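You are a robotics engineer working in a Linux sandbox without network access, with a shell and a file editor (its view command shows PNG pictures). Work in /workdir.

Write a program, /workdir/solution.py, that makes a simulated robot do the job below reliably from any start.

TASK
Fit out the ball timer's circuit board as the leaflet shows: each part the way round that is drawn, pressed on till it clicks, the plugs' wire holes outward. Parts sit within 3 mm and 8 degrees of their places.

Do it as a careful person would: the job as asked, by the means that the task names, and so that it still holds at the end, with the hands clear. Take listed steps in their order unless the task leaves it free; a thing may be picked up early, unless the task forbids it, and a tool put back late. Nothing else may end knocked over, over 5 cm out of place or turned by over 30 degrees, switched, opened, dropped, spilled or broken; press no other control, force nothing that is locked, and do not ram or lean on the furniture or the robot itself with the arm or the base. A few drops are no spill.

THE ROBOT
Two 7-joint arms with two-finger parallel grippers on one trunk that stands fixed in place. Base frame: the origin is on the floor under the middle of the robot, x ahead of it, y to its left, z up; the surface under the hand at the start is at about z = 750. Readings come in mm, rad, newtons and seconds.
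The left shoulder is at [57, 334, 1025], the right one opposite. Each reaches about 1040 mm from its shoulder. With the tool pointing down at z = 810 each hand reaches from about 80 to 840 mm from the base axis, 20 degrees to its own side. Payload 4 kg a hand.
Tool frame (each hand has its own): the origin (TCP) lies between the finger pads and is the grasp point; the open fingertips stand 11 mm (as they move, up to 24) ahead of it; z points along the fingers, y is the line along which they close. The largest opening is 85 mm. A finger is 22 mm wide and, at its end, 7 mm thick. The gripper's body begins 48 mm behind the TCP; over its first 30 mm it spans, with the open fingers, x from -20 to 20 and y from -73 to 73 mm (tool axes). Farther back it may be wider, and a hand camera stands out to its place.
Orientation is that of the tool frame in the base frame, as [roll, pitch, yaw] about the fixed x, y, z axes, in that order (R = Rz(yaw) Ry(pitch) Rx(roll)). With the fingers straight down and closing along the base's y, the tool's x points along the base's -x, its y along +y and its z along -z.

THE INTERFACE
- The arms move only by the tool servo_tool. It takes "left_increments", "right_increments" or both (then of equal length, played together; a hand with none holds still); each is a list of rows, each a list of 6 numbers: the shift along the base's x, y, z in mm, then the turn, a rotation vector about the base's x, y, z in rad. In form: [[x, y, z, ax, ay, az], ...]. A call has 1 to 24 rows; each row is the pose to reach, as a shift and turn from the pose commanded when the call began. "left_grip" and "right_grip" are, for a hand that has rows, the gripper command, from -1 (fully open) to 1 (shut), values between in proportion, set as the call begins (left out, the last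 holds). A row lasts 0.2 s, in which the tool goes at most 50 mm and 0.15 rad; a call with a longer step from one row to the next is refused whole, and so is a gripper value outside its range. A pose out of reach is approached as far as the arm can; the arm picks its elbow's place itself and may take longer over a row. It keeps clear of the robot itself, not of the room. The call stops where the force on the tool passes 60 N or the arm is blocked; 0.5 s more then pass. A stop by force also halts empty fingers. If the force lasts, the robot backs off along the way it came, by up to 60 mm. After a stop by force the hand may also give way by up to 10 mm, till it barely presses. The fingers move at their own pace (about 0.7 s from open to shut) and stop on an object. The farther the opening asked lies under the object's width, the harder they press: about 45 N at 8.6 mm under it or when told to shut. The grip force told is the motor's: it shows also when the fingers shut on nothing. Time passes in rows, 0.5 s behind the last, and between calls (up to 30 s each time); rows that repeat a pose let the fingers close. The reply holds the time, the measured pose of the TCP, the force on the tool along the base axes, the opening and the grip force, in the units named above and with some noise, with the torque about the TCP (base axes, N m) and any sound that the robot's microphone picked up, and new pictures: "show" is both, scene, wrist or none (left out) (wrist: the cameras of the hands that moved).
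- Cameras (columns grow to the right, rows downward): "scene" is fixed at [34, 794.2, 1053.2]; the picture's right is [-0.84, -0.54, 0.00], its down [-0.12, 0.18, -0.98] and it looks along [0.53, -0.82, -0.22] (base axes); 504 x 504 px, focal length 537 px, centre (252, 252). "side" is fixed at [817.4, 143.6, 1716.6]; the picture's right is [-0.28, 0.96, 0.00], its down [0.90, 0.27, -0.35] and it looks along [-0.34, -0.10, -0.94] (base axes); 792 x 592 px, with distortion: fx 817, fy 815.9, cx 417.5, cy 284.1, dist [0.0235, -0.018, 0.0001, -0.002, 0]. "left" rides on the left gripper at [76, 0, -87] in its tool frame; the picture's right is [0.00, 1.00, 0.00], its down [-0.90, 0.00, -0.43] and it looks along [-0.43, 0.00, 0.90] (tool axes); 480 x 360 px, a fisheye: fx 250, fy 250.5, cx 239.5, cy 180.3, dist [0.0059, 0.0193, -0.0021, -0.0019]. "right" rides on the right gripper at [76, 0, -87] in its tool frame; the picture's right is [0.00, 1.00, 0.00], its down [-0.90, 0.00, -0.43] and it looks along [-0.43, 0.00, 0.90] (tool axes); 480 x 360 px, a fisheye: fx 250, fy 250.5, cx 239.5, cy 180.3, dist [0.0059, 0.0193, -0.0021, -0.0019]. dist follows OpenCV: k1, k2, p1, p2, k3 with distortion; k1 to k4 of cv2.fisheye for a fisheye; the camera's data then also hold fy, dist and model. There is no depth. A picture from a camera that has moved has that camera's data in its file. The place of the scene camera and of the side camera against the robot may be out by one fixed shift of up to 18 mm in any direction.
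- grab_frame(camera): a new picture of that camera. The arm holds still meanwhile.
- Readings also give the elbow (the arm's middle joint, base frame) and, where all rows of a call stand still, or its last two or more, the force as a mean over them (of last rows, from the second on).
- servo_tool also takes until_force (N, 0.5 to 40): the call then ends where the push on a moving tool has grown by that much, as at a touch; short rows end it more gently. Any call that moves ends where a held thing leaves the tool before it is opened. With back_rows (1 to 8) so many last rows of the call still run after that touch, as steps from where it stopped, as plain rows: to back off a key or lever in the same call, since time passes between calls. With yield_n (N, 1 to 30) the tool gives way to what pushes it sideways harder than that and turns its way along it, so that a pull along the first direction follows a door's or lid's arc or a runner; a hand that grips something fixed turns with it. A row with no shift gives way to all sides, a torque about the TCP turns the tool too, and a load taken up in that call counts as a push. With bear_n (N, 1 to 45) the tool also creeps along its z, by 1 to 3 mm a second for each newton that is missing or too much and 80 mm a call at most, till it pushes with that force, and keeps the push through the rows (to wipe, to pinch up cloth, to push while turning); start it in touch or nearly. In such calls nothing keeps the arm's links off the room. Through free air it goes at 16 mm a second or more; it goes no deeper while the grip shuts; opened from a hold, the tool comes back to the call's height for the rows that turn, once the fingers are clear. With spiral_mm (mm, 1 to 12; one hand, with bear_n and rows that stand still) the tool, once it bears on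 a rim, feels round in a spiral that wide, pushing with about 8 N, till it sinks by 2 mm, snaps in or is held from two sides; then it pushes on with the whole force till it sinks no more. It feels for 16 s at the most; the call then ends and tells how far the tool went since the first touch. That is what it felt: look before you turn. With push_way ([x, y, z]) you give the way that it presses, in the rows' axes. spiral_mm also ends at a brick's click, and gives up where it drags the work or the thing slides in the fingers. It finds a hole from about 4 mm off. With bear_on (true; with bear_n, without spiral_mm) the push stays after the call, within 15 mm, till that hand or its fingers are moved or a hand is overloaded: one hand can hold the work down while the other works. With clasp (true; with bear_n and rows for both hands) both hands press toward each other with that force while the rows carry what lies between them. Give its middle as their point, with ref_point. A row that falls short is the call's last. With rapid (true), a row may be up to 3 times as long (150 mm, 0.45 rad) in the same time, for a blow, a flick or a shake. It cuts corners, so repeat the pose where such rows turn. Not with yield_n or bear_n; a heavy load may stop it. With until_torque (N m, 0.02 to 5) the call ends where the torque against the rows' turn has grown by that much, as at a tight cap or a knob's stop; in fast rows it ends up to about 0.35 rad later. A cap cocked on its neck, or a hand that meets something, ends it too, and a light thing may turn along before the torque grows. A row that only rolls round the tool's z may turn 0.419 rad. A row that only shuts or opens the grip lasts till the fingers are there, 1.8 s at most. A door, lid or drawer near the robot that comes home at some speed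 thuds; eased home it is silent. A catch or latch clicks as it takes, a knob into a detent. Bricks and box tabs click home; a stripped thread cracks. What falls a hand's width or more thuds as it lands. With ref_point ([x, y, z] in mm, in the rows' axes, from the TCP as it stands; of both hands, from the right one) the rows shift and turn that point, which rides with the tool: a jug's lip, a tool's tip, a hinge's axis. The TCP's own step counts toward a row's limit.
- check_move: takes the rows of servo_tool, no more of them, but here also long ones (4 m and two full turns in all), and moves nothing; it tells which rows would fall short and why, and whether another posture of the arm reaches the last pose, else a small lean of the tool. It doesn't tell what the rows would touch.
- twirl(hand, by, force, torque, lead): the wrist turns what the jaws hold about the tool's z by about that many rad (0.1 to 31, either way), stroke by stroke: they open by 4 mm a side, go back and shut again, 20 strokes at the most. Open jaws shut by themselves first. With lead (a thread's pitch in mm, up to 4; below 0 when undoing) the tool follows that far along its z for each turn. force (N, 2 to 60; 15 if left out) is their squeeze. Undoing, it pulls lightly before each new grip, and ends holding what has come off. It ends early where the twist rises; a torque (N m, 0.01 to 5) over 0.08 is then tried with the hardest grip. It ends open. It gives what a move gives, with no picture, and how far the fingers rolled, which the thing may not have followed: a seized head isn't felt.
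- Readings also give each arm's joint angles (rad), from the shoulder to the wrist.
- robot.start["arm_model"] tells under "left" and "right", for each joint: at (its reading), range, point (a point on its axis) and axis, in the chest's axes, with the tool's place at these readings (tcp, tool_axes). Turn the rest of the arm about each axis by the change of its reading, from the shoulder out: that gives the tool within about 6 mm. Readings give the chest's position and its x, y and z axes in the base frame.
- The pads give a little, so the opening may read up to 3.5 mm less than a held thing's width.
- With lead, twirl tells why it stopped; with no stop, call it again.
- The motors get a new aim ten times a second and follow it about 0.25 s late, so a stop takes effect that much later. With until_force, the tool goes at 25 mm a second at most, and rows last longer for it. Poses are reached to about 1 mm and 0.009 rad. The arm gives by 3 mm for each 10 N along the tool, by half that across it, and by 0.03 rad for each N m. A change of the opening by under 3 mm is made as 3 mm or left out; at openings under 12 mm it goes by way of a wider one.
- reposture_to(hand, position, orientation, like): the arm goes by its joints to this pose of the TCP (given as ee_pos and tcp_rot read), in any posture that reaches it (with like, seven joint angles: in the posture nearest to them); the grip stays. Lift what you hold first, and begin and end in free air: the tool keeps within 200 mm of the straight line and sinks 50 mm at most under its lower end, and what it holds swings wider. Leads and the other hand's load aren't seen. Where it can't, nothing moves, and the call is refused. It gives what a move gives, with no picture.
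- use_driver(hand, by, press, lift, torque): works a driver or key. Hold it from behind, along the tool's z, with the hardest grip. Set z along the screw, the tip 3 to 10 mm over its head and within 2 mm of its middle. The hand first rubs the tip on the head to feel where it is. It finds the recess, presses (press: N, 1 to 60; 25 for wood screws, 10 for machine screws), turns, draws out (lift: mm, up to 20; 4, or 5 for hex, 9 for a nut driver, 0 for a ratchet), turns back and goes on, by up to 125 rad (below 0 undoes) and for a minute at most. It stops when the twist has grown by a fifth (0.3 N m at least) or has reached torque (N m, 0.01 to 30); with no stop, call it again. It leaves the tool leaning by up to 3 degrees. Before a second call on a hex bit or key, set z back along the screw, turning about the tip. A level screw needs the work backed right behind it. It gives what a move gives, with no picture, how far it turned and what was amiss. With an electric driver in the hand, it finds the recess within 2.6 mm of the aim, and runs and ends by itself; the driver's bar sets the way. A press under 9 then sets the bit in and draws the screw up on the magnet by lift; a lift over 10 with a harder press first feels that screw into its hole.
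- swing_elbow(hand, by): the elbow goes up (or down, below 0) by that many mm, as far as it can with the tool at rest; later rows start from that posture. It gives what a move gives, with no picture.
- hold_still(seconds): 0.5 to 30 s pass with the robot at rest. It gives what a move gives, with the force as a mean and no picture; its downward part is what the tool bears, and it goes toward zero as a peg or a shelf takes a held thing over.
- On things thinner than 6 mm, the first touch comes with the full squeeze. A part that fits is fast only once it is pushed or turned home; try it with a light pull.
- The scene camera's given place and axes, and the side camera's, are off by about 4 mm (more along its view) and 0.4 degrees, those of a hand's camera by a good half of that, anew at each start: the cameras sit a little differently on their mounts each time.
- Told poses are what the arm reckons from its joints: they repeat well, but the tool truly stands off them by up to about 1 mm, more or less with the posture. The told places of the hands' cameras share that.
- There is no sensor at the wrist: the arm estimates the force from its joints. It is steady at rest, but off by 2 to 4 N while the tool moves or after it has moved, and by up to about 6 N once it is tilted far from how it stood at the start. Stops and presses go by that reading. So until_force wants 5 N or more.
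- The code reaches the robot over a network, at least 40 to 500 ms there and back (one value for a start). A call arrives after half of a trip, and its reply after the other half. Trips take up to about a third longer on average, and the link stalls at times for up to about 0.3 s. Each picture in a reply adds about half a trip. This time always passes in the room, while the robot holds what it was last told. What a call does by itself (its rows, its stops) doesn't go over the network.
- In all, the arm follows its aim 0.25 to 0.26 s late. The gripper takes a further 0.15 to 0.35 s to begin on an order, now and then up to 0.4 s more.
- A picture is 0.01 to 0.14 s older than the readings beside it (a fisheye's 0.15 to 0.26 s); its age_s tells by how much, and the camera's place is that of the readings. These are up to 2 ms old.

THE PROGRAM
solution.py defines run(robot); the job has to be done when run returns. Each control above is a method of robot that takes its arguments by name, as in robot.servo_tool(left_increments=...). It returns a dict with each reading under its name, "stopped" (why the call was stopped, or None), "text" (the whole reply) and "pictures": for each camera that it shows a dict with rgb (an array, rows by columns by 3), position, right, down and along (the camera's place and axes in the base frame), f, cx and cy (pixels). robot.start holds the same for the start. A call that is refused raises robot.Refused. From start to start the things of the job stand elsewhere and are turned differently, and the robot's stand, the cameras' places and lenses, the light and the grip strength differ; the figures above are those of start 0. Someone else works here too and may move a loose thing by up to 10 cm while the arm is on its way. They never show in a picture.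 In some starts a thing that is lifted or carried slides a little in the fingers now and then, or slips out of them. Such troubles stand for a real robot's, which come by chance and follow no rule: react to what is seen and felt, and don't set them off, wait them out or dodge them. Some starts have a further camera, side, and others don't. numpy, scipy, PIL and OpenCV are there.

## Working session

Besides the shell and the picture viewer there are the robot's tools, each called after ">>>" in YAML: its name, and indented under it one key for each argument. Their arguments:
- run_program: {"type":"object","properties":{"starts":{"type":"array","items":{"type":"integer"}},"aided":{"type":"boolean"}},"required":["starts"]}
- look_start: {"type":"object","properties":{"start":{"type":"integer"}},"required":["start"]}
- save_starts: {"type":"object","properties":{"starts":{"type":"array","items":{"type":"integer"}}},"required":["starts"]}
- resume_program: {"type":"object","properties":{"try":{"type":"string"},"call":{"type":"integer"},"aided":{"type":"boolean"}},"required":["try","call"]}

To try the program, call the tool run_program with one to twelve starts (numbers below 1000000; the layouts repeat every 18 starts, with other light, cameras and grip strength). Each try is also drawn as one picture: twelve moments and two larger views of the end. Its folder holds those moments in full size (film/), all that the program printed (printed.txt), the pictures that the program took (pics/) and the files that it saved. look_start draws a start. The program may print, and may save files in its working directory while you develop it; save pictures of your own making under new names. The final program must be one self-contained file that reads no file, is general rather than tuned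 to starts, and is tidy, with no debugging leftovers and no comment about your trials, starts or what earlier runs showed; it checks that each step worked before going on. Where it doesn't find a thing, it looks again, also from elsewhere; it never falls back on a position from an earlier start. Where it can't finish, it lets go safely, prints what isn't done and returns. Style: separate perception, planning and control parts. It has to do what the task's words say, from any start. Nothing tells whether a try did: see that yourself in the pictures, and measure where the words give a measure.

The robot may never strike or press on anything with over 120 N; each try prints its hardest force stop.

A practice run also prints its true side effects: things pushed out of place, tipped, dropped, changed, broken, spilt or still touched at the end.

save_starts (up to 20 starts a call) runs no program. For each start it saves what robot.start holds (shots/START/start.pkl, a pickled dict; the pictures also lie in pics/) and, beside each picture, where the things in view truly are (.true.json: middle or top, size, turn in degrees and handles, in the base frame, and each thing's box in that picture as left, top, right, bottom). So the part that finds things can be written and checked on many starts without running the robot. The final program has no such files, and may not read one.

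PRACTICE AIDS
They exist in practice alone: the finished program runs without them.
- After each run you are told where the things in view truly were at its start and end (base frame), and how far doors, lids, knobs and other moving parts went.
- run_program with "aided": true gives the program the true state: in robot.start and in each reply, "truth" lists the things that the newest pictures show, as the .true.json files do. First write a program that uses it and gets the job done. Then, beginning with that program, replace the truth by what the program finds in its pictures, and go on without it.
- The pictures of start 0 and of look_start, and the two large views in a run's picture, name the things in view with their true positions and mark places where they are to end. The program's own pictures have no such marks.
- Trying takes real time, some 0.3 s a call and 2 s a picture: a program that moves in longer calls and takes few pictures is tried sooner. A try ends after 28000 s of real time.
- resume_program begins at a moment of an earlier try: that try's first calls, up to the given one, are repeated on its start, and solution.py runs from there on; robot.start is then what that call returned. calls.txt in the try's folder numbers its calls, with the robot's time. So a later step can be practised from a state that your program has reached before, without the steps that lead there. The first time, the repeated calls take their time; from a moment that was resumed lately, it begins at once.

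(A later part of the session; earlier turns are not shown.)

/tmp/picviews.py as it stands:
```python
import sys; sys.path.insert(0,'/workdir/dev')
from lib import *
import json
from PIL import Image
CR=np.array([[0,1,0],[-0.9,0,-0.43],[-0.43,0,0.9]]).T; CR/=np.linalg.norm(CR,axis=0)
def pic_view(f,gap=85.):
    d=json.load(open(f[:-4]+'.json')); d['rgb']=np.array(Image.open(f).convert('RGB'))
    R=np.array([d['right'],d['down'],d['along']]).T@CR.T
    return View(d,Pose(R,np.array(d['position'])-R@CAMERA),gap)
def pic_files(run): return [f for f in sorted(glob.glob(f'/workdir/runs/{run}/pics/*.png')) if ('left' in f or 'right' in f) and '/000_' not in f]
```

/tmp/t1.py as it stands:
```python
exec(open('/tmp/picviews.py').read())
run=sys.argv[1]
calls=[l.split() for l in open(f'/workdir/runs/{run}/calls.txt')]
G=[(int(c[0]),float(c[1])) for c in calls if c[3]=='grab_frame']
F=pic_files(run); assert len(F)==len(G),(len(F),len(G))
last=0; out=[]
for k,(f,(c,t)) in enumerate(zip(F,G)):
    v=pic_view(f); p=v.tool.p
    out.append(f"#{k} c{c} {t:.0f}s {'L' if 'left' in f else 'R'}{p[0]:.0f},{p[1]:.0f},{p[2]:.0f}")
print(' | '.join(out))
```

>>> run_program:
  starts: [1024,1033,1034,1035,1036,1037,1038,1039,1040,1041,1042,1043]

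```text
start 1024: the program ran to its end; ended at 952 s after 452 calls; force stops 0; side effects: none; picture: runs/036_start1024/film.png
truly, at the start (base frame, mm): display module middle [531.0, 129.0, 765.0], turned 96.0 degrees; controller module middle [578.0, 58.0, 764.0], turned -24.0 degrees; relay middle [533.0, -213.0, 765.0], turned 140.0 degrees; relay middle [637.0, -147.0, 765.0], turned 149.0 degrees; red lamp middle [714.0, 306.0, 763.0], turned 67.0 degrees; green lamp middle [594.0, -75.0, 763.0], turned -125.0 degrees; buzzer middle [672.0, 248.0, 763.0], turned -160.0 degrees; speed knob middle [743.0, 265.0, 765.0], turned -169.0 degrees; yellow button cap middle [554.0, 242.0, 762.0], turned -170.0 degrees; white button cap middle [573.0, -22.0, 762.0], turned -155.0 degrees; terminal plug middle [646.0, -72.0, 764.0], turned -1.0 degrees; terminal plug middle [539.0, -180.0, 764.0], turned 92.0 degrees; grey work board middle [640.0, 60.0, 753.0], turned -90.0 degrees; timer circuit board middle [690.0, 60.0, 770.0], turned -90.0 degrees
truly, at the end (base frame, mm): display module middle [726.0, 112.0, 786.0], turned -90.0 degrees; controller module middle [688.0, 112.0, 784.0], turned -90.0 degrees; relay middle [690.0, 20.0, 785.0], turned -90.0 degrees; relay middle [726.0, 20.0, 785.0], turned -90.0 degrees; red lamp middle [726.0, 58.0, 787.0], turned -70.0 degrees; green lamp middle [690.0, 58.0, 787.0], turned -73.0 degrees; buzzer middle [653.0, 18.0, 783.0], turned -15.0 degrees; speed knob middle [653.0, 58.0, 786.0], turned 69.0 degrees; yellow button cap middle [653.0, 130.0, 782.0], turned 1.0 degrees; white button cap middle [653.0, 96.0, 782.0], turned 0.0 degrees; terminal plug middle [678.0, -18.0, 784.0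], turned -90.0 degrees; terminal plug middle [720.0, -18.0, 784.0], turned -90.0 degrees
truly, parts that move: ctrl key slides from 0 (shut) to 2 (open) mm: -0 at the start, -0 to -0 on the way, -0 at the end; fn key slides from 0 (shut) to 2 (open) mm: -0 at the start, -0 to -0 on the way, -0 at the end; alt key slides from 0 (shut) to 2 (open) mm: -0 at the start, -0 to -0 on the way, -0 at the end; left shift key slides from 0 (shut) to 2 (open) mm: -0 at the start, -0 to -0 on the way, -0 at the end; carrying handle turns from 0 (shut) to 90 (open) degrees: 0 at the start, 0 to 0 on the way, 0 at the end; space key slides from 0 (shut) to 2 (open) mm: -0 at the start, -0 to -0 on the way, -0 at the end
All parts are fitted.

start 1033: the program ran to its end; ended at 962 s after 466 calls; force stops 0; side effects: none; picture: runs/036_start1033/film.png
truly, at the start (base frame, mm): display module middle [560.0, 279.0, 765.0], turned -84.0 degrees; controller module middle [619.0, -282.0, 764.0], turned 116.0 degrees; relay middle [479.0, -191.0, 765.0], turned 6.0 degrees; relay middle [520.0, -302.0, 765.0], turned -94.0 degrees; red lamp middle [704.0, 173.0, 763.0], turned 5.0 degrees; green lamp middle [540.0, -394.0, 756.0], turned -6.0 degrees; buzzer middle [601.0, -178.0, 763.0], turned -5.0 degrees; speed knob middle [668.0, 222.0, 765.0], turned -14.0 degrees; yellow button cap middle [546.0, 62.0, 762.0], turned 78.0 degrees; white button cap middle [623.0, 315.0, 755.0], turned -114.0 degrees; terminal plug middle [671.0, -334.0, 764.0], turned 158.0 degrees; terminal plug middle [670.0, -300.0, 764.0], turned 72.0 degrees; grey work board middle [590.0, -40.0, 753.0], turned -90.0 degrees; timer circuit board middle [640.0, -40.0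, 770.0], turned -90.0 degrees; ball timer leaflet middle [822.0, -70.0, 883.0], turned -90.0 degrees; craft stick middle [745.0, -450.0, 751.0], turned -78.0 degrees
truly, at the end (base frame, mm): display module middle [676.0, 12.0, 786.0], turned -91.0 degrees; controller module middle [638.0, 12.0, 785.0], turned -89.0 degrees; relay middle [640.0, -80.0, 785.0], turned -90.0 degrees; relay middle [676.0, -80.0, 785.0], turned -90.0 degrees; red lamp middle [676.0, -42.0, 787.0], turned -22.0 degrees; green lamp middle [640.0, -42.0, 787.0], turned 18.0 degrees; buzzer middle [603.0, -82.0, 783.0], turned -91.0 degrees; speed knob middle [603.0, -42.0, 786.0], turned -23.0 degrees; yellow button cap middle [603.0, 30.0, 782.0], turned -90.0 degrees; white button cap middle [603.0, -4.0, 782.0], turned 0.0 degrees; terminal plug middle [628.0, -118.0, 784.0], turned -90.0 degrees; terminal plug middle [670.0, -118.0, 784.0], turned -90.0 degrees; cardboard sheet middle [570.0, 682.0, 751.0], turned -82.0 degrees
truly, parts that move: fn key slides from 0 (shut) to 2 (open) mm: -0 at the start, -0 to -0 on the way, -0 at the end; alt key slides from 0 (shut) to 2 (open) mm: -0 at the start, -0 to -0 on the way, -0 at the end; space key slides from 0 (shut) to 2 (open) mm: -0 at the start, -0 to -0 on the way, -0 at the end; X key slides from 0 (shut) to 2 (open) mm: -0 at the start, -0 to -0 on the way, -0 at the end; ctrl key slides from 0 (shut) to 2 (open) mm: -0 at the start, -0 to -0 on the way, -0 at the end; left shift key slides from 0 (shut) to 2 (open) mm: -0 at the start, -0 to -0 on the way, -0 at the end; carrying handle turns from 0 (shut) to 90 (open) degrees: 0 at the start, 0 to 0 on the way, 0 at the end; left arrow key slides from 0 (shut) to 2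 (open) mm: -0 at the start, -0 to -0 on the way, -0 at the end
All parts are fitted.

start 1034: the program ran to its end; ended at 1431 s after 628 calls; force stops 0; side effects: none; picture: runs/036_start1034/film.png
truly, at the start (base frame, mm): display module middle [735.0, 78.0, 765.0], turned 55.0 degrees; controller module middle [640.0, -401.0, 764.0], turned 101.0 degrees; relay middle [672.0, -165.0, 765.0], turned -101.0 degrees; relay middle [696.0, -98.0, 765.0], turned -30.0 degrees; red lamp middle [732.0, 282.0, 756.0], turned -17.0 degrees; green lamp middle [684.0, -247.0, 763.0], turned 6.0 degrees; buzzer middle [788.0, 277.0, 756.0], turned 63.0 degrees; speed knob middle [650.0, 32.0, 765.0], turned -100.0 degrees; yellow button cap middle [654.0, -121.0, 762.0], turned 28.0 degrees; white button cap middle [678.0, 223.0, 762.0], turned -154.0 degrees; terminal plug middle [709.0, -410.0, 764.0], turned 96.0 degrees; terminal plug middle [762.0, -401.0, 764.0], turned -109.0 degrees; grey work board middle [740.0, -90.0, 753.0], turned -90.0 degrees; timer circuit board middle [790.0, -90.0, 770.0], turned -90.0 degrees
truly, at the end (base frame, mm): display module middle [826.0, -38.0, 786.0], turned -89.0 degrees; controller module middle [788.0, -38.0, 785.0], turned -90.0 degrees; relay middle [790.0, -130.0, 785.0], turned -90.0 degrees; relay middle [826.0, -130.0, 785.0], turned -90.0 degrees; red lamp middle [826.0, -92.0, 787.0], turned 161.0 degrees; green lamp middle [790.0, -92.0, 787.0], turned 175.0 degrees; buzzer middle [753.0, -132.0, 783.0], turned 13.0 degrees; speed knob middle [753.0, -92.0, 786.0], turned -12.0 degrees; yellow button cap middle [753.0, -20.0, 782.0], turned -89.0 degrees; white button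 cap middle [753.0, -54.0, 782.0], turned -90.0 degrees; terminal plug middle [820.0, -168.0, 784.0], turned -89.0 degrees; terminal plug middle [778.0, -168.0, 784.0], turned -90.0 degrees
truly, parts that move: ctrl key slides from 0 (shut) to 2 (open) mm: -0 at the start, -0 to -0 on the way, -0 at the end; fn key slides from 0 (shut) to 2 (open) mm: -0 at the start, -0 to -0 on the way, -0 at the end; alt key slides from 0 (shut) to 2 (open) mm: -0 at the start, -0 to -0 on the way, -0 at the end; left shift key slides from 0 (shut) to 2 (open) mm: -0 at the start, -0 to -0 on the way, -0 at the end; carrying handle turns from 0 (shut) to 90 (open) degrees: 0 at the start, 0 to 0 on the way, 0 at the end
All parts are fitted.

start 1035: the program ran to its end; ended at 967 s after 461 calls; force stops 0; side effects: none; picture: runs/036_start1035/film.png
truly, at the start (base frame, mm): display module middle [603.0, 152.0, 765.0], turned -14.0 degrees; controller module middle [623.0, 72.0, 764.0], turned 139.0 degrees; relay middle [633.0, -165.0, 765.0], turned 88.0 degrees; relay middle [748.0, -276.0, 765.0], turned 42.0 degrees; red lamp middle [644.0, 9.0, 763.0], turned -50.0 degrees; green lamp middle [633.0, -111.0, 763.0], turned -61.0 degrees; buzzer middle [739.0, 221.0, 763.0], turned -30.0 degrees; speed knob middle [632.0, 246.0, 765.0], turned 3.0 degrees; yellow button cap middle [660.0, 282.0, 762.0], turned -109.0 degrees; white button cap middle [744.0, 133.0, 762.0], turned 28.0 degrees; terminal plug middle [783.0, -227.0, 764.0], turned -154.0 degrees; terminal plug middle [603.0, -12.0, 764.0], turned -179.0 degrees; grey work board middle [690.0, 10.0, 753.0], turned -90.0 degrees; timer circuit board middle [740.0, 10.0,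 770.0], turned -90.0 degrees
truly, at the end (base frame, mm): display module middle [776.0, 62.0, 786.0], turned -90.0 degrees; controller module middle [738.0, 63.0, 785.0], turned -89.0 degrees; relay middle [740.0, -30.0, 785.0], turned -90.0 degrees; relay middle [776.0, -30.0, 785.0], turned -90.0 degrees; red lamp middle [776.0, 8.0, 787.0], turned -156.0 degrees; green lamp middle [740.0, 8.0, 787.0], turned -170.0 degrees; buzzer middle [703.0, -32.0, 783.0], turned 38.0 degrees; speed knob middle [703.0, 8.0, 786.0], turned 122.0 degrees; yellow button cap middle [703.0, 80.0, 782.0], turned 1.0 degrees; white button cap middle [703.0, 46.0, 782.0], turned 90.0 degrees; terminal plug middle [770.0, -68.0, 784.0], turned -90.0 degrees; terminal plug middle [728.0, -68.0, 784.0], turned -90.0 degrees
truly, parts that move: alt key slides from 0 (shut) to 2 (open) mm: -0 at the start, -0 to -0 on the way, -0 at the end; space key slides from 0 (shut) to 2 (open) mm: -0 at the start, -0 to -0 on the way, -0 at the end; X key slides from 0 (shut) to 2 (open) mm: -0 at the start, -0 to -0 on the way, -0 at the end; C key slides from 0 (shut) to 2 (open) mm: -0 at the start, -0 to -0 on the way, -0 at the end; ctrl key slides from 0 (shut) to 2 (open) mm: -0 at the start, -0 to -0 on the way, -0 at the end; fn key slides from 0 (shut) to 2 (open) mm: -0 at the start, -0 to -0 on the way, -0 at the end; left shift key slides from 0 (shut) to 2 (open) mm: -0 at the start, -0 to -0 on the way, -0 at the end; carrying handle turns from 0 (shut) to 90 (open) degrees: 0 at the start, 0 to 0 on the way, 0 at the end
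All parts are fitted.

start 1036: the program ran to its end; ended at 966 s after 474 calls; force stops 0; side effects: none; picture: runs/036_start1036/film.png
truly, at the start (base frame, mm): display module middle [639.0, 297.0, 765.0], turned -17.0 degrees; controller module middle [577.0, 22.0, 764.0], turned 36.0 degrees; relay middle [734.0, -150.0, 765.0], turned -91.0 degrees; relay middle [587.0, -203.0, 765.0], turned 100.0 degrees; red lamp middle [626.0, 262.0, 763.0], turned 34.0 degrees; green lamp middle [637.0, 73.0, 763.0], turned -101.0 degrees; buzzer middle [598.0, 112.0, 763.0], turned 120.0 degrees; speed knob middle [609.0, 219.0, 765.0], turned -19.0 degrees; yellow button cap middle [786.0, 144.0, 762.0], turned 155.0 degrees; white button cap middle [715.0, 301.0, 762.0], turned -69.0 degrees; terminal plug middle [733.0, -311.0, 764.0], turned 55.0 degrees; terminal plug middle [566.0, -139.0, 764.0], turned 146.0 degrees; grey work board middle [690.0, 10.0, 753.0], turned -90.0 degrees; timer circuit board middle [740.0, 10.0, 770.0], turned -90.0 degrees; ball timer leaflet middle [922.0, -20.0, 883.0], turned -90.0 degrees
truly, at the end (base frame, mm): display module middle [777.0, 62.0, 786.0], turned -91.0 degrees; controller module middle [739.0, 62.0, 785.0], turned -89.0 degrees; relay middle [777.0, -30.0, 785.0], turned -90.0 degrees; relay middle [741.0, -30.0, 785.0], turned -90.0 degrees; red lamp middle [777.0, 8.0, 787.0], turned -132.0 degrees; green lamp middle [741.0, 8.0, 787.0], turned -91.0 degrees; buzzer middle [704.0, -32.0, 783.0], turned -104.0 degrees; speed knob middle [704.0, 8.0, 786.0], turned 82.0 degrees; yellow button cap middle [703.0, 80.0, 782.0], turned 91.0 degrees; white button cap middle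 [704.0, 46.0, 782.0], turned 180.0 degrees; terminal plug middle [771.0, -68.0, 784.0], turned -90.0 degrees; terminal plug middle [729.0, -68.0, 784.0], turned -89.0 degrees
truly, parts that move: ctrl key slides from 0 (shut) to 2 (open) mm: -0 at the start, -0 to -0 on the way, -0 at the end; fn key slides from 0 (shut) to 2 (open) mm: -0 at the start, -0 to -0 on the way, -0 at the end; alt key slides from 0 (shut) to 2 (open) mm: -0 at the start, -0 to -0 on the way, -0 at the end; left shift key slides from 0 (shut) to 2 (open) mm: -0 at the start, -0 to -0 on the way, -0 at the end; carrying handle turns from 0 (shut) to 90 (open) degrees: 0 at the start, 0 to 0 on the way, 0 at the end
All parts are fitted.

start 1037: the program ran to its end; ended at 1129 s after 504 calls; force stops 0; side effects: none; picture: runs/036_start1037/film.png
truly, at the start (base frame, mm): display module middle [726.0, 312.0, 765.0], turned 116.0 degrees; controller module middle [715.0, -203.0, 764.0], turned 34.0 degrees; relay middle [723.0, -309.0, 765.0], turned 179.0 degrees; relay middle [650.0, -161.0, 765.0], turned -34.0 degrees; red lamp middle [638.0, 73.0, 763.0], turned 64.0 degrees; green lamp middle [619.0, -245.0, 763.0], turned 16.0 degrees; buzzer middle [711.0, 240.0, 763.0], turned 15.0 degrees; speed knob middle [673.0, 249.0, 765.0], turned -132.0 degrees; yellow button cap middle [638.0, 180.0, 762.0], turned 45.0 degrees; white button cap middle [633.0, 316.0, 762.0], turned 21.0 degrees; terminal plug middle [666.0, -306.0, 764.0], turned -17.0 degrees; terminal plug middle [656.0, -207.0, 764.0], turned -136.0 degrees
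truly, at the end (base frame, mm): display module middle [826.0, 62.0, 786.0], turned -90.0 degrees; controller module middle [788.0, 62.0, 785.0], turned -90.0 degrees; relay middle [826.0, -30.0, 785.0], turned -91.0 degrees; relay middle [790.0, -30.0, 785.0], turned -91.0 degrees; red lamp middle [826.0, 8.0, 787.0], turned -143.0 degrees; green lamp middle [790.0, 8.0, 787.0], turned -136.0 degrees; buzzer middle [753.0, -32.0, 783.0], turned -31.0 degrees; speed knob middle [753.0, 8.0, 786.0], turned 180.0 degrees; yellow button cap middle [753.0, 80.0, 782.0], turned 180.0 degrees; white button cap middle [753.0, 46.0, 782.0], turned -90.0 degrees; terminal plug middle [778.0, -68.0, 784.0], turned -90.0 degrees; terminal plug middle [820.0, -68.0, 784.0], turned -90.0 degrees
truly, parts that move: ctrl key slides from 0 (shut) to 2 (open) mm: -0 at the start, -0 to -0 on the way, -0 at the end; fn key slides from 0 (shut) to 2 (open) mm: -0 at the start, -0 to -0 on the way, -0 at the end; alt key slides from 0 (shut) to 2 (open) mm: -0 at the start, -0 to -0 on the way, -0 at the end; left shift key slides from 0 (shut) to 2 (open) mm: -0 at the start, -0 to -0 on the way, -0 at the end; carrying handle turns from 0 (shut) to 90 (open) degrees: 0 at the start, 0 to 0 on the way, 0 at the end
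All parts are fitted.

start 1038: the program ran to its end; ended at 981 s after 463 calls; force stops 0; side effects: none; picture: runs/036_start1038/film.png
truly, at the start (base frame, mm): display module middle [609.0, 225.0, 765.0], turned -2.0 degrees; controller module middle [626.0, -54.0, 764.0], turned 151.0 degrees; relay middle [745.0, -272.0, 765.0], turned -157.0 degrees; relay middle [661.0, -225.0, 765.0], turned -38.0 degrees; red lamp middle [651.0, 349.0, 763.0], turned -62.0 degrees; green lamp middle [574.0, -155.0, 763.0], turned 102.0 degrees; buzzer middle [581.0, 269.0, 763.0], turned -41.0 degrees; speed knob middle [705.0, 380.0, 765.0], turned 70.0 degrees; yellow button cap middle [641.0, 96.0, 762.0], turned 78.0 degrees; white button cap middle [781.0, 280.0, 762.0], turned -58.0 degrees; terminal plug middle [568.0, 65.0, 764.0], turned -54.0 degrees; terminal plug middle [601.0, -295.0, 758.0], turned -161.0 degrees; grey work board middle [690.0, 60.0, 753.0], turned -90.0 degrees; timer circuit board middle [740.0, 60.0, 770.0], turned -90.0 degrees
truly, at the end (base frame, mm): display module middle [776.0, 112.0, 786.0], turned -90.0 degrees; controller module middle [738.0, 112.0, 784.0], turned -90.0 degrees; relay middle [740.0, 20.0, 785.0], turned -90.0 degrees; relay middle [776.0, 20.0, 785.0], turned -89.0 degrees; red lamp middle [776.0, 58.0, 787.0], turned -153.0 degrees; green lamp middle [740.0, 58.0, 787.0], turned -91.0 degrees; buzzer middle [703.0, 18.0, 783.0], turned 64.0 degrees; speed knob middle [703.0, 58.0, 786.0], turned -131.0 degrees; yellow button cap middle [703.0, 130.0, 782.0], turned -90.0 degrees; white button cap middle [703.0, 96.0, 782.0], turned -91.0 degrees; terminal plug middle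 [770.0, -18.0, 784.0], turned -90.0 degrees; terminal plug middle [728.0, -18.0, 784.0], turned -90.0 degrees
truly, parts that move: ctrl key slides from 0 (shut) to 2 (open) mm: -0 at the start, -0 to -0 on the way, -0 at the end; fn key slides from 0 (shut) to 2 (open) mm: -0 at the start, -0 to -0 on the way, -0 at the end; alt key slides from 0 (shut) to 2 (open) mm: -0 at the start, -0 to -0 on the way, -0 at the end; left shift key slides from 0 (shut) to 2 (open) mm: -0 at the start, -0 to -0 on the way, -0 at the end; carrying handle turns from 0 (shut) to 90 (open) degrees: 0 at the start, 0 to 0 on the way, 0 at the end; space key slides from 0 (shut) to 2 (open) mm: -0 at the start, -0 to -0 on the way, -0 at the end; left arrow key slides from 0 (shut) to 2 (open) mm: -0 at the start, -0 to -0 on the way, -0 at the end
All parts are fitted.

start 1039: the program ran to its end; ended at 1340 s after 587 calls; force stops 0; side effects: none; picture: runs/036_start1039/film.png
truly, at the start (base frame, mm): display module middle [626.0, 292.0, 765.0], turned -38.0 degrees; controller module middle [708.0, -309.0, 764.0], turned 170.0 degrees; relay middle [657.0, -232.0, 765.0], turned 70.0 degrees; relay middle [472.0, -320.0, 765.0], turned -49.0 degrees; red lamp middle [640.0, -114.0, 763.0], turned -34.0 degrees; green lamp middle [592.0, 197.0, 763.0], turned 126.0 degrees; buzzer middle [511.0, 32.0, 763.0], turned -36.0 degrees; speed knob middle [473.0, 193.0, 765.0], turned -162.0 degrees; yellow button cap middle [480.0, -8.0, 762.0], turned 134.0 degrees; white button cap middle [600.0, 238.0, 762.0], turned 21.0 degrees; terminal plug middle [466.0, -73.0, 764.0], turned -116.0 degrees; terminal plug middle [559.0, -155.0, 764.0],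 turned 107.0 degrees; grey work board middle [590.0, 10.0, 753.0], turned -90.0 degrees; timer circuit board middle [640.0, 10.0, 770.0], turned -90.0 degrees; ball timer leaflet middle [822.0, -20.0, 883.0], turned -90.0 degrees
truly, at the end (base frame, mm): display module middle [676.0, 62.0, 786.0], turned -91.0 degrees; controller module middle [638.0, 62.0, 784.0], turned -90.0 degrees; relay middle [676.0, -30.0, 785.0], turned -90.0 degrees; relay middle [640.0, -30.0, 785.0], turned -90.0 degrees; red lamp middle [676.0, 8.0, 787.0], turned -1.0 degrees; green lamp middle [640.0, 8.0, 787.0], turned 13.0 degrees; buzzer middle [603.0, -32.0, 783.0], turned -45.0 degrees; speed knob middle [603.0, 8.0, 786.0], turned -114.0 degrees; yellow button cap middle [603.0, 80.0, 783.0], turned -90.0 degrees; white button cap middle [603.0, 46.0, 782.0], turned -90.0 degrees; terminal plug middle [628.0, -68.0, 785.0], turned -90.0 degrees; terminal plug middle [670.0, -68.0, 784.0], turned -90.0 degrees
truly, parts that move: alt key slides from 0 (shut) to 2 (open) mm: -0 at the start, -0 to -0 on the way, -0 at the end; space key slides from 0 (shut) to 2 (open) mm: -0 at the start, -0 to -0 on the way, -0 at the end; X key slides from 0 (shut) to 2 (open) mm: -0 at the start, -0 to -0 on the way, -0 at the end; C key slides from 0 (shut) to 2 (open) mm: -0 at the start, -0 to -0 on the way, -0 at the end; ctrl key slides from 0 (shut) to 2 (open) mm: -0 at the start, -0 to -0 on the way, -0 at the end; fn key slides from 0 (shut) to 2 (open) mm: -0 at the start, -0 to -0 on the way, -0 at the end; left shift key slides from 0 (shut) to 2 (open) mm: -0 at the start, -0 to -0 on the way, -0 at the end; carrying handle turns from 0 (shut) to 90 (open) degrees: 0 at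 the start, 0 to 0 on the way, 0 at the end
All parts are fitted.

start 1040: the program ran to its end; ended at 958 s after 419 calls; force stops 0; side effects: none; picture: runs/036_start1040/film.png
truly, at the start (base frame, mm): display module middle [574.0, 164.0, 765.0], turned -105.0 degrees; controller module middle [597.0, -328.0, 764.0], turned -7.0 degrees; relay middle [639.0, -166.0, 765.0], turned -121.0 degrees; relay middle [653.0, -328.0, 765.0], turned -30.0 degrees; red lamp middle [648.0, 314.0, 763.0], turned -50.0 degrees; green lamp middle [753.0, -137.0, 763.0], turned 125.0 degrees; buzzer middle [643.0, 365.0, 756.0], turned -30.0 degrees; speed knob middle [566.0, 299.0, 765.0], turned 137.0 degrees; yellow button cap middle [540.0, -31.0, 762.0], turned 102.0 degrees; white button cap middle [522.0, 211.0, 762.0], turned 23.0 degrees; terminal plug middle [522.0, -278.0, 764.0], turned -75.0 degrees; terminal plug middle [593.0, -141.0, 764.0], turned -120.0 degrees; grey work board middle [640.0, 10.0, 753.0], turned -90.0 degrees; timer circuit board middle [690.0, 10.0, 770.0], turned -90.0 degrees
truly, at the end (base frame, mm): display module middle [726.0, 62.0, 786.0], turned -91.0 degrees; controller module middle [688.0, 62.0, 784.0], turned -91.0 degrees; relay middle [726.0, -30.0, 785.0], turned -90.0 degrees; relay middle [690.0, -30.0, 785.0], turned -90.0 degrees; red lamp middle [726.0, 8.0, 787.0], turned -98.0 degrees; green lamp middle [690.0, 8.0, 787.0], turned 164.0 degrees; buzzer middle [653.0, -32.0, 783.0], turned 30.0 degrees; speed knob middle [653.0, 8.0, 786.0], turned 39.0 degrees; yellow button cap middle [653.0, 80.0, 782.0], turned -90.0 degrees; white button cap middle [653.0, 46.0, 782.0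], turned 0.0 degrees; terminal plug middle [678.0, -68.0, 784.0], turned -90.0 degrees; terminal plug middle [720.0, -68.0, 784.0], turned -90.0 degrees
truly, parts that move: alt key slides from 0 (shut) to 2 (open) mm: -0 at the start, -0 to -0 on the way, -0 at the end; space key slides from 0 (shut) to 2 (open) mm: -0 at the start, -0 to -0 on the way, -0 at the end; C key slides from 0 (shut) to 2 (open) mm: -0 at the start, -0 to -0 on the way, -0 at the end; V key slides from 0 (shut) to 2 (open) mm: -0 at the start, -0 to -0 on the way, -0 at the end; carrying handle turns from 0 (shut) to 90 (open) degrees: 0 at the start, 0 to 0 on the way, 0 at the end; ctrl key slides from 0 (shut) to 2 (open) mm: -0 at the start, -0 to -0 on the way, -0 at the end; fn key slides from 0 (shut) to 2 (open) mm: -0 at the start, -0 to -0 on the way, -0 at the end; left shift key slides from 0 (shut) to 2 (open) mm: -0 at the start, -0 to -0 on the way, -0 at the end
All parts are fitted.

start 1041: the program ran to its end; ended at 935 s after 458 calls; force stops 0; side effects: none; picture: runs/036_start1041/film.png
truly, at the start (base frame, mm): display module middle [545.0, 48.0, 765.0], turned -143.0 degrees; controller module middle [636.0, -319.0, 764.0], turned 45.0 degrees; relay middle [539.0, -344.0, 765.0], turned -168.0 degrees; relay middle [569.0, -12.0, 765.0], turned 139.0 degrees; red lamp middle [762.0, 170.0, 763.0], turned 13.0 degrees; green lamp middle [707.0, 110.0, 763.0], turned -128.0 degrees; buzzer middle [568.0, -116.0, 763.0], turned -53.0 degrees; speed knob middle [560.0, 133.0, 765.0], turned -34.0 degrees; yellow button cap middle [620.0, 314.0, 755.0], turned 101.0 degrees; white button cap middle [583.0, 246.0, 762.0], turned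 -148.0 degrees; terminal plug middle [542.0, -243.0, 764.0], turned -43.0 degrees; terminal plug middle [718.0, -313.0, 764.0], turned 24.0 degrees; grey work board middle [640.0, -40.0, 753.0], turned -90.0 degrees; timer circuit board middle [690.0, -40.0, 770.0], turned -90.0 degrees
truly, at the end (base frame, mm): display module middle [726.0, 12.0, 786.0], turned -91.0 degrees; controller module middle [688.0, 12.0, 784.0], turned -90.0 degrees; relay middle [690.0, -80.0, 785.0], turned -90.0 degrees; relay middle [726.0, -80.0, 785.0], turned -91.0 degrees; red lamp middle [727.0, -42.0, 788.0], turned -135.0 degrees; green lamp middle [690.0, -42.0, 787.0], turned -117.0 degrees; buzzer middle [653.0, -82.0, 783.0], turned -145.0 degrees; speed knob middle [653.0, -42.0, 786.0], turned 106.0 degrees; yellow button cap middle [653.0, 30.0, 782.0], turned 0.0 degrees; white button cap middle [653.0, -4.0, 782.0], turned 0.0 degrees; terminal plug middle [678.0, -118.0, 784.0], turned -91.0 degrees; terminal plug middle [720.0, -118.0, 784.0], turned -90.0 degrees; cardboard sheet middle [620.0, 682.0, 751.0], turned -82.0 degrees
truly, parts that move: fn key slides from 0 (shut) to 2 (open) mm: -0 at the start, -0 to -0 on the way, -0 at the end; alt key slides from 0 (shut) to 2 (open) mm: -0 at the start, -0 to -0 on the way, -0 at the end; space key slides from 0 (shut) to 2 (open) mm: -0 at the start, -0 to -0 on the way, -0 at the end; Z key slides from 0 (shut) to 2 (open) mm: -0 at the start, -0 to -0 on the way, -0 at the end; ctrl key slides from 0 (shut) to 2 (open) mm: -0 at the start, -0 to -0 on the way, -0 at the end; left shift key slides from 0 (shut) to 2 (open) mm: -0 at the start, -0 to -0 on the way, -0 at the end; carrying handle turns from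 0 (shut) to 90 (open) degrees: 0 at the start, 0 to 0 on the way, 0 at the end; Q key slides from 0 (shut) to 2 (open) mm: -0 at the start, -0 to -0 on the way, -0 at the end
All parts are fitted.

start 1042: the program ran to its end; ended at 951 s after 446 calls; force stops 0; side effects: none; picture: runs/036_start1042/film.png
truly, at the start (base frame, mm): display module middle [531.0, 129.0, 765.0], turned 96.0 degrees; controller module middle [578.0, 58.0, 764.0], turned -24.0 degrees; relay middle [533.0, -213.0, 765.0], turned 140.0 degrees; relay middle [637.0, -147.0, 765.0], turned 149.0 degrees; red lamp middle [714.0, 306.0, 763.0], turned 67.0 degrees; green lamp middle [594.0, -75.0, 763.0], turned -125.0 degrees; buzzer middle [672.0, 248.0, 763.0], turned -160.0 degrees; speed knob middle [743.0, 265.0, 765.0], turned -169.0 degrees; yellow button cap middle [554.0, 242.0, 762.0], turned -170.0 degrees; white button cap middle [573.0, -22.0, 762.0], turned -155.0 degrees; terminal plug middle [646.0, -72.0, 764.0], turned -1.0 degrees; terminal plug middle [539.0, -180.0, 764.0], turned 92.0 degrees; grey work board middle [640.0, 60.0, 753.0], turned -90.0 degrees; timer circuit board middle [690.0, 60.0, 770.0], turned -90.0 degrees; craft stick middle [795.0, -350.0, 751.0], turned -78.0 degrees
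truly, at the end (base frame, mm): display module middle [726.0, 112.0, 786.0], turned -90.0 degrees; controller module middle [688.0, 112.0, 784.0], turned -90.0 degrees; relay middle [690.0, 20.0, 785.0], turned -90.0 degrees; relay middle [726.0, 20.0, 785.0], turned -90.0 degrees; red lamp middle [726.0, 58.0, 787.0], turned -99.0 degrees; green lamp middle [690.0, 58.0, 787.0], turned 105.0 degrees; buzzer middle [653.0, 18.0, 783.0], turned 104.0 degrees; speed knob middle [653.0, 58.0, 786.0], turned 67.0 degrees; yellow button cap middle [653.0, 130.0, 782.0], turned 0.0 degrees; white button cap middle [653.0, 96.0, 782.0], turned 90.0 degrees; terminal plug middle [678.0, -18.0, 784.0], turned -89.0 degrees; terminal plug middle [720.0, -18.0, 784.0], turned -89.0 degrees
truly, parts that move: carrying handle turns from 0 (shut) to 90 (open) degrees: 0 at the start, 0 to 0 on the way, 0 at the end; caps key slides from 0 (shut) to 2 (open) mm: -0 at the start, -0 to -0 on the way, -0 at the end; ctrl key slides from 0 (shut) to 2 (open) mm: -0 at the start, -0 to -0 on the way, -0 at the end; fn key slides from 0 (shut) to 2 (open) mm: -0 at the start, -0 to -0 on the way, -0 at the end; alt key slides from 0 (shut) to 2 (open) mm: -0 at the start, -0 to -0 on the way, -0 at the end; left shift key slides from 0 (shut) to 2 (open) mm: -0 at the start, -0 to -0 on the way, -0 at the end; voltage knob turns from 0 (shut) to 270 (open) degrees: 110.3 at the start, 110.3 to 110.3 on the way, 110.3 at the end; N key slides from 0 (shut) to 2 (open) mm: -0 at the start, -0 to -0 on the way, -0 at the end
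All parts are fitted.

start 1043: the program ran to its end; ended at 915 s after 440 calls; force stops 0; side effects: none; picture: runs/036_start1043/film.png
truly, at the start (base frame, mm): display module middle [649.0, 160.0, 765.0], turned 78.0 degrees; controller module middle [661.0, -321.0, 764.0], turned 60.0 degrees; relay middle [594.0, 32.0, 765.0], turned -133.0 degrees; relay middle [698.0, -228.0, 765.0], turned 176.0 degrees; red lamp middle [639.0, 42.0, 763.0], turned -3.0 degrees; green lamp middle [579.0, -217.0, 763.0], turned 13.0 degrees; buzzer middle [571.0, 239.0, 763.0], turned 52.0 degrees; speed knob middle [647.0, -74.0, 765.0], turned -85.0 degrees; yellow button cap middle [587.0, 187.0, 762.0], turned -19.0 degrees; white button cap middle [723.0, 182.0, 762.0], turned 131.0 degrees; terminal plug middle [756.0, -279.0, 764.0], turned 3.0 degrees; terminal plug middle [747.0, -148.0, 764.0], turned -159.0 degrees; grey work board middle [690.0, 10.0, 753.0], turned -90.0 degrees; timer circuit board middle [740.0, 10.0, 770.0], turned -90.0 degrees
truly, at the end (base frame, mm): display module middle [776.0, 62.0, 786.0], turned -90.0 degrees; controller module middle [738.0, 63.0, 784.0], turned -90.0 degrees; relay middle [740.0, -30.0, 785.0], turned -90.0 degrees; relay middle [776.0, -30.0, 785.0], turned -90.0 degrees; red lamp middle [776.0, 8.0, 787.0], turned -146.0 degrees; green lamp middle [740.0, 8.0, 787.0], turned 108.0 degrees; buzzer middle [703.0, -32.0, 783.0], turned -177.0 degrees; speed knob middle [703.0, 8.0, 786.0], turned -89.0 degrees; yellow button cap middle [703.0, 80.0, 782.0], turned 90.0 degrees; white button cap middle [703.0, 46.0, 782.0], turned 90.0 degrees; terminal plug middle [770.0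, -68.0, 784.0], turned -89.0 degrees; terminal plug middle [728.0, -68.0, 784.0], turned -90.0 degrees
truly, parts that move: fn key slides from 0 (shut) to 2 (open) mm: -0 at the start, -0 to -0 on the way, -0 at the end; left shift key slides from 0 (shut) to 2 (open) mm: -0 at the start, -0 to -0 on the way, -0 at the end; space key slides from 0 (shut) to 2 (open) mm: -0 at the start, -0 to -0 on the way, -0 at the end; Z key slides from 0 (shut) to 2 (open) mm: -0 at the start, -0 to -0 on the way, -0 at the end; ctrl key slides from 0 (shut) to 2 (open) mm: -0 at the start, -0 to -0 on the way, -0 at the end; alt key slides from 0 (shut) to 2 (open) mm: -0 at the start, -0 to -0 on the way, -0 at the end; carrying handle turns from 0 (shut) to 90 (open) degrees: 0 at the start, 0 to 0 on the way, 0 at the end
All parts are fitted.
```

```bash
cd /workdir; for s in 1034 1039 1037 1041; do echo "## $s"; python3 /tmp/t1.py 036_start$s; done; ls runs/036_start1041 runs/036_start1041/film
```

```text
## 1034
#0 c8 22s R557,-1,974 | #1 c10 27s R687,-149,939 | #2 c12 30s R688,-279,940 | #3 c14 32s R688,-409,939 | #4 c17 42s L687,231,941 | #5 c19 45s L687,102,940 | #6 c21 48s L687,-29,940 | #7 c24 54s L739,-27,826 | #8 c27 77s L698,74,831 | #9 c30 81s L717,5,804 | #10 c36 118s L735,77,817 | #11 c52 148s L589,145,833 | #12 c55 153s L590,97,833 | #13 c63 197s R655,119,817 | #14 c70 210s R823,-39,827 | #15 c82 232s R629,-320,803 | #16 c85 237s R639,-386,830 | #17 c88 259s R644,-401,818 | #18 c97 281s R783,-38,828 | #19 c110 303s R605,-140,830 | #20 c113 308s R627,-252,814 | #21 c116 318s R664,-164,820 | #22 c125 333s R645,-36,817 | #23 c128 338s R658,-94,833 | #24 c132 355s R691,-106,820 | #25 c139 368s R818,-130,831 | #26 c152 390s R606,-141,830 | #27 c155 394s R627,-253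,813 | #28 c157 399s R657,-180,899 | #29 c159 402s R657,-311,898 | #30 c161 406s R655,-440,897 | #31 c165 416s L660,261,900 | #32 c167 419s L659,131,899 | #33 c169 422s L658,0,899 | #34 c172 428s L769,33,815 | #35 c175 434s L746,-76,827 | #36 c180 448s R745,-105,825 | #37 c183 453s R738,-202,825 | #38 c186 478s R603,-206,814 | #39 c189 482s R581,-266,831 | #40 c192 492s R641,-241,819 | #41 c199 504s R782,-131,830 | #42 c217 543s L723,363,794 | #43 c220 548s L734,297,820 | #44 c223 555s L732,281,813 | #45 c240 591s L670,39,807 | #46 c243 597s L633,-39,833 | #47 c249 615s L660,-45,815 | #48 c265 647s L633,-49,833 | #49 c268 651s L651,-118,807 | #50 c274 681s R671,-42,820 | #51 c281 696s R825,-93,831 | #52 c292 715s R646,-252,828 | #53 c295 722s R672,-329,801 | #54 c299 732s R683,-248,816 | #55 c315 764s R693,-50,832 | #56 c318 770s R667,-126,806 | #57 c323 785s R644,-47,815 | #58 c340 820s R656,-59,832 | #59 c343 826s R656,-128,805 | #60 c347 839s R653,-43,820 | #61 c354 853s R789,-93,830 | #62 c365 871s R585,54,833 | #63 c368 875s R599,-31,816 | #64 c371 883s R646,34,819 | #65 c378 897s R750,-95,830 | #66 c394 928s L777,358,796 | #67 c397 934s L750,281,821 | #68 c403 951s L777,285,811 | #69 c423 1001s R655,-210,832 | #70 c426 1006s R655,-280,806 | #71 c430 1016s R652,-209,837 | #72 c435 1030s R652,-182,837 | #73 c438 1038s R639,-195,838 | #74 c442 1050s R658,-195,821 | #75 c458 1080s R658,-139,804 | #76 c461 1086s R654,-180,832 | #77 c464 1092s R652,-195,820 | #78 c472 1109s R754,-131,828 | #79 c483 1127s R615,-125,829 | #80 c486 1132s R629,-228,811 | #81 c490 1141s R655,-125,819 | #82 c498 1160s R748,-20,830 | #83 c513 1193s L667,303,803 | #84 c516 1198s L677,237,830 | #85 c519 1207s L677,228,821 | #86 c527 1222s L747,-55,832 | #87 c543 1254s R710,-424,832 | #88 c546 1260s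 R698,-491,804 | #89 c550 1282s R708,-411,818 | #90 c566 1314s R670,-240,832 | #91 c569 1320s R670,-309,806 | #92 c573 1333s R665,-225,819 | #93 c580 1345s R815,-169,830 | #94 c592 1365s R710,-339,813 | #95 c595 1370s R722,-397,830 | #96 c598 1378s R758,-400,818 | #97 c605 1391s R775,-170,830 | #98 c617 1411s R745,-5,823 | #99 c620 1416s R738,-102,823 | #100 c623 1419s R738,-79,823 | #101 c626 1423s R738,-202,823
## 1039
#0 c7 23s R558,-2,974 | #1 c9 27s R541,-50,939 | #2 c11 31s R540,-182,938 | #3 c13 36s R541,-312,938 | #4 c19 52s L540,329,939 | #5 c21 55s L539,199,938 | #6 c23 58s L540,70,940 | #7 c26 64s L604,6,842 | #8 c29 69s L623,-63,814 | #9 c32 89s L627,277,833 | #10 c35 95s L627,237,805 | #11 c38 112s L625,291,816 | #12 c45 124s L676,62,826 | #13 c59 153s R671,-314,830 | #14 c62 158s R665,-397,813 | #15 c66 173s R708,-309,818 | #16 c75 194s R638,61,829 | #17 c87 214s R659,-149,804 | #18 c90 219s R659,-219,831 | #19 c95 236s R657,-234,817 | #20 c103 253s R677,-31,827 | #21 c116 278s R436,-325,829 | #22 c119 284s R426,-300,853 | #23 c122 295s R472,-321,817 | #24 c133 314s R477,-172,832 | #25 c136 319s R477,-219,832 | #26 c139 328s R554,-230,837 | #27 c144 346s R565,-196,837 | #28 c147 357s R577,-217,837 | #29 c151 374s R557,-262,837 | #30 c156 398s R562,-220,818 | #31 c177 444s L506,185,807 | #32 c180 449s L505,115,833 | #33 c185 466s L508,113,841 | #34 c190 484s L495,91,841 | #35 c193 496s L490,109,840 | #36 c197 514s L512,97,839 | #37 c200 527s L508,99,823 | #38 c218 565s L505,154,805 | #39 c221 571s L544,104,832 | #40 c224 581s L505,102,818 | #41 c232 598s L638,-29,827 | #42 c250 639s R643,-129,829 | #43 c253 645s R642,-200,801 | #44 c257 654s R634,-117,817 | #45 c276 697s L506,184,807 | #46 c279 702s L505,115,833 | #47 c285 721s R496,98,815 | #48 c301 755s R506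,84,832 | #49 c304 760s R481,-7,816 | #50 c308 772s R510,101,818 | #51 c317 790s R670,5,826 | #52 c330 818s L593,281,802 | #53 c333 822s L593,211,828 | #54 c336 830s L592,197,818 | #55 c350 856s L459,78,856 | #56 c354 864s L440,76,833 | #57 c358 874s L497,95,816 | #58 c373 905s L506,65,856 | #59 c376 911s L505,16,807 | #60 c381 928s L506,104,820 | #61 c390 948s L639,8,828 | #62 c401 967s L536,174,833 | #63 c404 973s L536,134,804 | #64 c409 990s L537,189,818 | #65 c416 1004s L603,8,829 | #66 c428 1024s L578,56,828 | #67 c431 1029s L578,8,828 | #68 c434 1036s L510,32,818 | #69 c441 1049s L602,-33,830 | #70 c453 1069s L531,53,811 | #71 c456 1074s L517,-4,829 | #72 c459 1079s L479,-9,818 | #73 c467 1097s L601,80,829 | #74 c479 1117s L534,261,829 | #75 c482 1121s L533,213,830 | #76 c486 1130s L600,238,818 | #77 c495 1151s L603,46,831 | #78 c511 1187s R559,-171,829 | #79 c517 1201s R559,-241,803 | #80 c521 1217s R558,-155,818 | #81 c529 1233s R670,-69,828 | #82 c541 1254s R466,-89,829 | #83 c544 1260s R466,-158,802 | #84 c548 1271s R466,-74,818 | #85 c555 1284s R628,-69,827 | #86 c574 1314s R641,46,840 | #87 c577 1319s R665,-46,822 | #88 c580 1322s R678,-44,839 | #89 c583 1327s R652,-122,812
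## 1037
#0 c11 32s R556,-0,975 | #1 c13 37s R689,-50,939 | #2 c15 39s R688,-180,939 | #3 c17 42s R689,-310,940 | #4 c20 52s L687,331,940 | #5 c22 54s L687,201,941 | #6 c24 57s L688,71,941 | #7 c27 63s L739,72,826 | #8 c30 68s L746,-25,825 | #9 c33 91s L689,308,832 | #10 c36 95s L715,231,805 | #11 c39 127s L725,311,816 | #12 c57 164s L666,61,805 | #13 c60 169s L654,-7,831 | #14 c64 202s L652,-20,817 | #15 c71 215s L822,61,827 | #16 c89 252s R716,-218,832 | #17 c92 257s R714,-288,804 | #18 c95 286s R713,-204,813 | #19 c111 315s R588,2,831 | #20 c114 320s R603,-84,813 | #21 c120 357s L650,-19,818 | #22 c127 369s L783,61,829 | #23 c141 398s R724,-323,833 | #24 c144 402s R724,-393,806 | #25 c148 418s R723,-304,820 | #26 c155 430s R820,-31,830 | #27 c168 452s R607,-125,815 | #28 c171 456s R584,-184,832 | #29 c175 469s R645,-167,819 | #30 c182 482s R784,-30,831 | #31 c195 503s R572,95,829 | #32 c198 507s R587,11,812 | #33 c206 532s L633,84,815 | #34 c222 565s L669,-25,855 | #35 c225 571s L618,-52,815 | #36 c229 588s L670,17,821 | #37 c237 604s L824,8,831 | #38 c252 636s R620,-260,828 | #39 c255 642s R620,-329,801 | #40 c258 649s R619,-246,817 | #41 c274 678s R588,32,830 | #42 c277 682s R603,-53,815 | #43 c283 697s R643,8,813 | #44 c300 730s R654,-5,829 | #45 c303 736s R655,-75,804 | #46 c307 748s R652,11,820 | #47 c314 761s R789,7,830 | #48 c329 791s L662,330,806 | #49 c332 796s L673,263,831 | #50 c336 807s L668,248,821 | #51 c343 820s L751,12,831 | #52 c355 839s L659,301,812 | #53 c358 842s L659,178,812 | #54 c362 853s L708,240,821 | #55 c372 876s L751,-31,830 | #56 c385 896s L677,175,831 | #57 c388 902s L628,99,804 | #58 c393 916s L638,181,820 | #59 c401 931s L752,79,830 | #60 c412 949s L596,311,831 | #61 c415 955s L633,262,802 | #62 c419 965s L633,312,821 | #63 c427 980s L747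,46,830 | #64 c440 1006s R656,-223,831 | #65 c443 1012s R654,-291,803 | #66 c447 1026s R650,-201,820 | #67 c454 1039s R811,-71,830 | #68 c467 1060s R600,-283,829 | #69 c470 1064s R599,-330,830 | #70 c474 1076s R666,-311,819 | #71 c482 1090s R774,-68,830 | #72 c494 1109s R739,-3,823 | #73 c497 1112s R740,20,823 | #74 c500 1116s R746,-77,822
## 1041
#0 c9 27s R557,1,974 | #1 c11 30s R588,-97,938 | #2 c13 34s R587,-228,938 | #3 c15 37s R587,-357,938 | #4 c18 47s L589,281,939 | #5 c20 49s L589,152,938 | #6 c22 52s L589,21,939 | #7 c25 58s L647,-2,825 | #8 c28 62s L671,-112,816 | #9 c31 82s L547,36,833 | #10 c34 86s L537,-31,806 | #11 c38 106s L546,49,817 | #12 c45 119s L728,14,827 | #13 c59 145s R637,-332,830 | #14 c62 150s R636,-402,803 | #15 c65 163s R636,-319,816 | #16 c73 179s R689,14,826 | #17 c86 200s R531,-15,831 | #18 c89 206s R570,-95,804 | #19 c92 216s R571,-10,818 | #20 c100 231s R722,-80,829 | #21 c112 250s R578,-346,832 | #22 c115 254s R540,-426,805 | #23 c119 267s R538,-343,817 | #24 c126 280s R690,-79,828 | #25 c143 314s L728,167,827 | #26 c146 318s L747,98,800 | #27 c150 329s L753,178,820 | #28 c166 358s L534,-43,832 | #29 c169 362s L553,-112,807 | #30 c172 368s L561,-39,815 | #31 c190 404s L583,43,805 | #32 c193 408s L611,-34,832 | #33 c201 431s R569,-39,820 | #34 c208 444s R730,-41,829 | #35 c222 471s L709,166,801 | #36 c225 476s L708,125,829 | #37 c229 488s L697,109,816 | #38 c245 517s L558,-54,832 | #39 c248 523s L539,-112,806 | #40 c253 538s L554,-35,821 | #41 c261 554s L693,-42,831 | #42 c272 572s L524,128,834 | #43 c275 577s L551,53,807 | #44 c280 594s L564,133,820 | #45 c288 609s L653,-38,830 | #46 c303 637s R569,-129,831 | #47 c309 649s R569,-199,804 | #48 c313 658s R568,-115,818 | #49 c320 672s R655,-81,827 | #50 c337 705s L586,311,822 | #51 c340 710s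 L612,233,796 | #52 c344 721s L620,318,813 | #53 c352 735s L657,30,829 | #54 c365 757s L597,329,803 | #55 c368 762s L624,251,829 | #56 c371 766s L585,246,818 | #57 c379 782s L655,-4,829 | #58 c395 815s R718,-326,833 | #59 c398 821s R717,-396,807 | #60 c401 829s R719,-316,816 | #61 c409 843s R718,-117,828 | #62 c422 865s R503,-245,829 | #63 c425 870s R476,-264,828 | #64 c429 883s R543,-242,817 | #65 c436 895s R678,-116,829 | #66 c448 914s R652,6,840 | #67 c451 919s R647,-77,823 | #68 c454 924s R653,-94,840 | #69 c457 928s R647,-176,822
runs/036_start1041:
calls.txt
film
film.png
pics
printed.txt
solution.py

runs/036_start1041/film:
00_0s.png
01_33s.png
02_103s.png
03_133s.png
04_172s.png
05_216s.png
06_317s.png
07_393s.png
08_487s.png
09_602s.png
10_831s.png
11_935s.png
```

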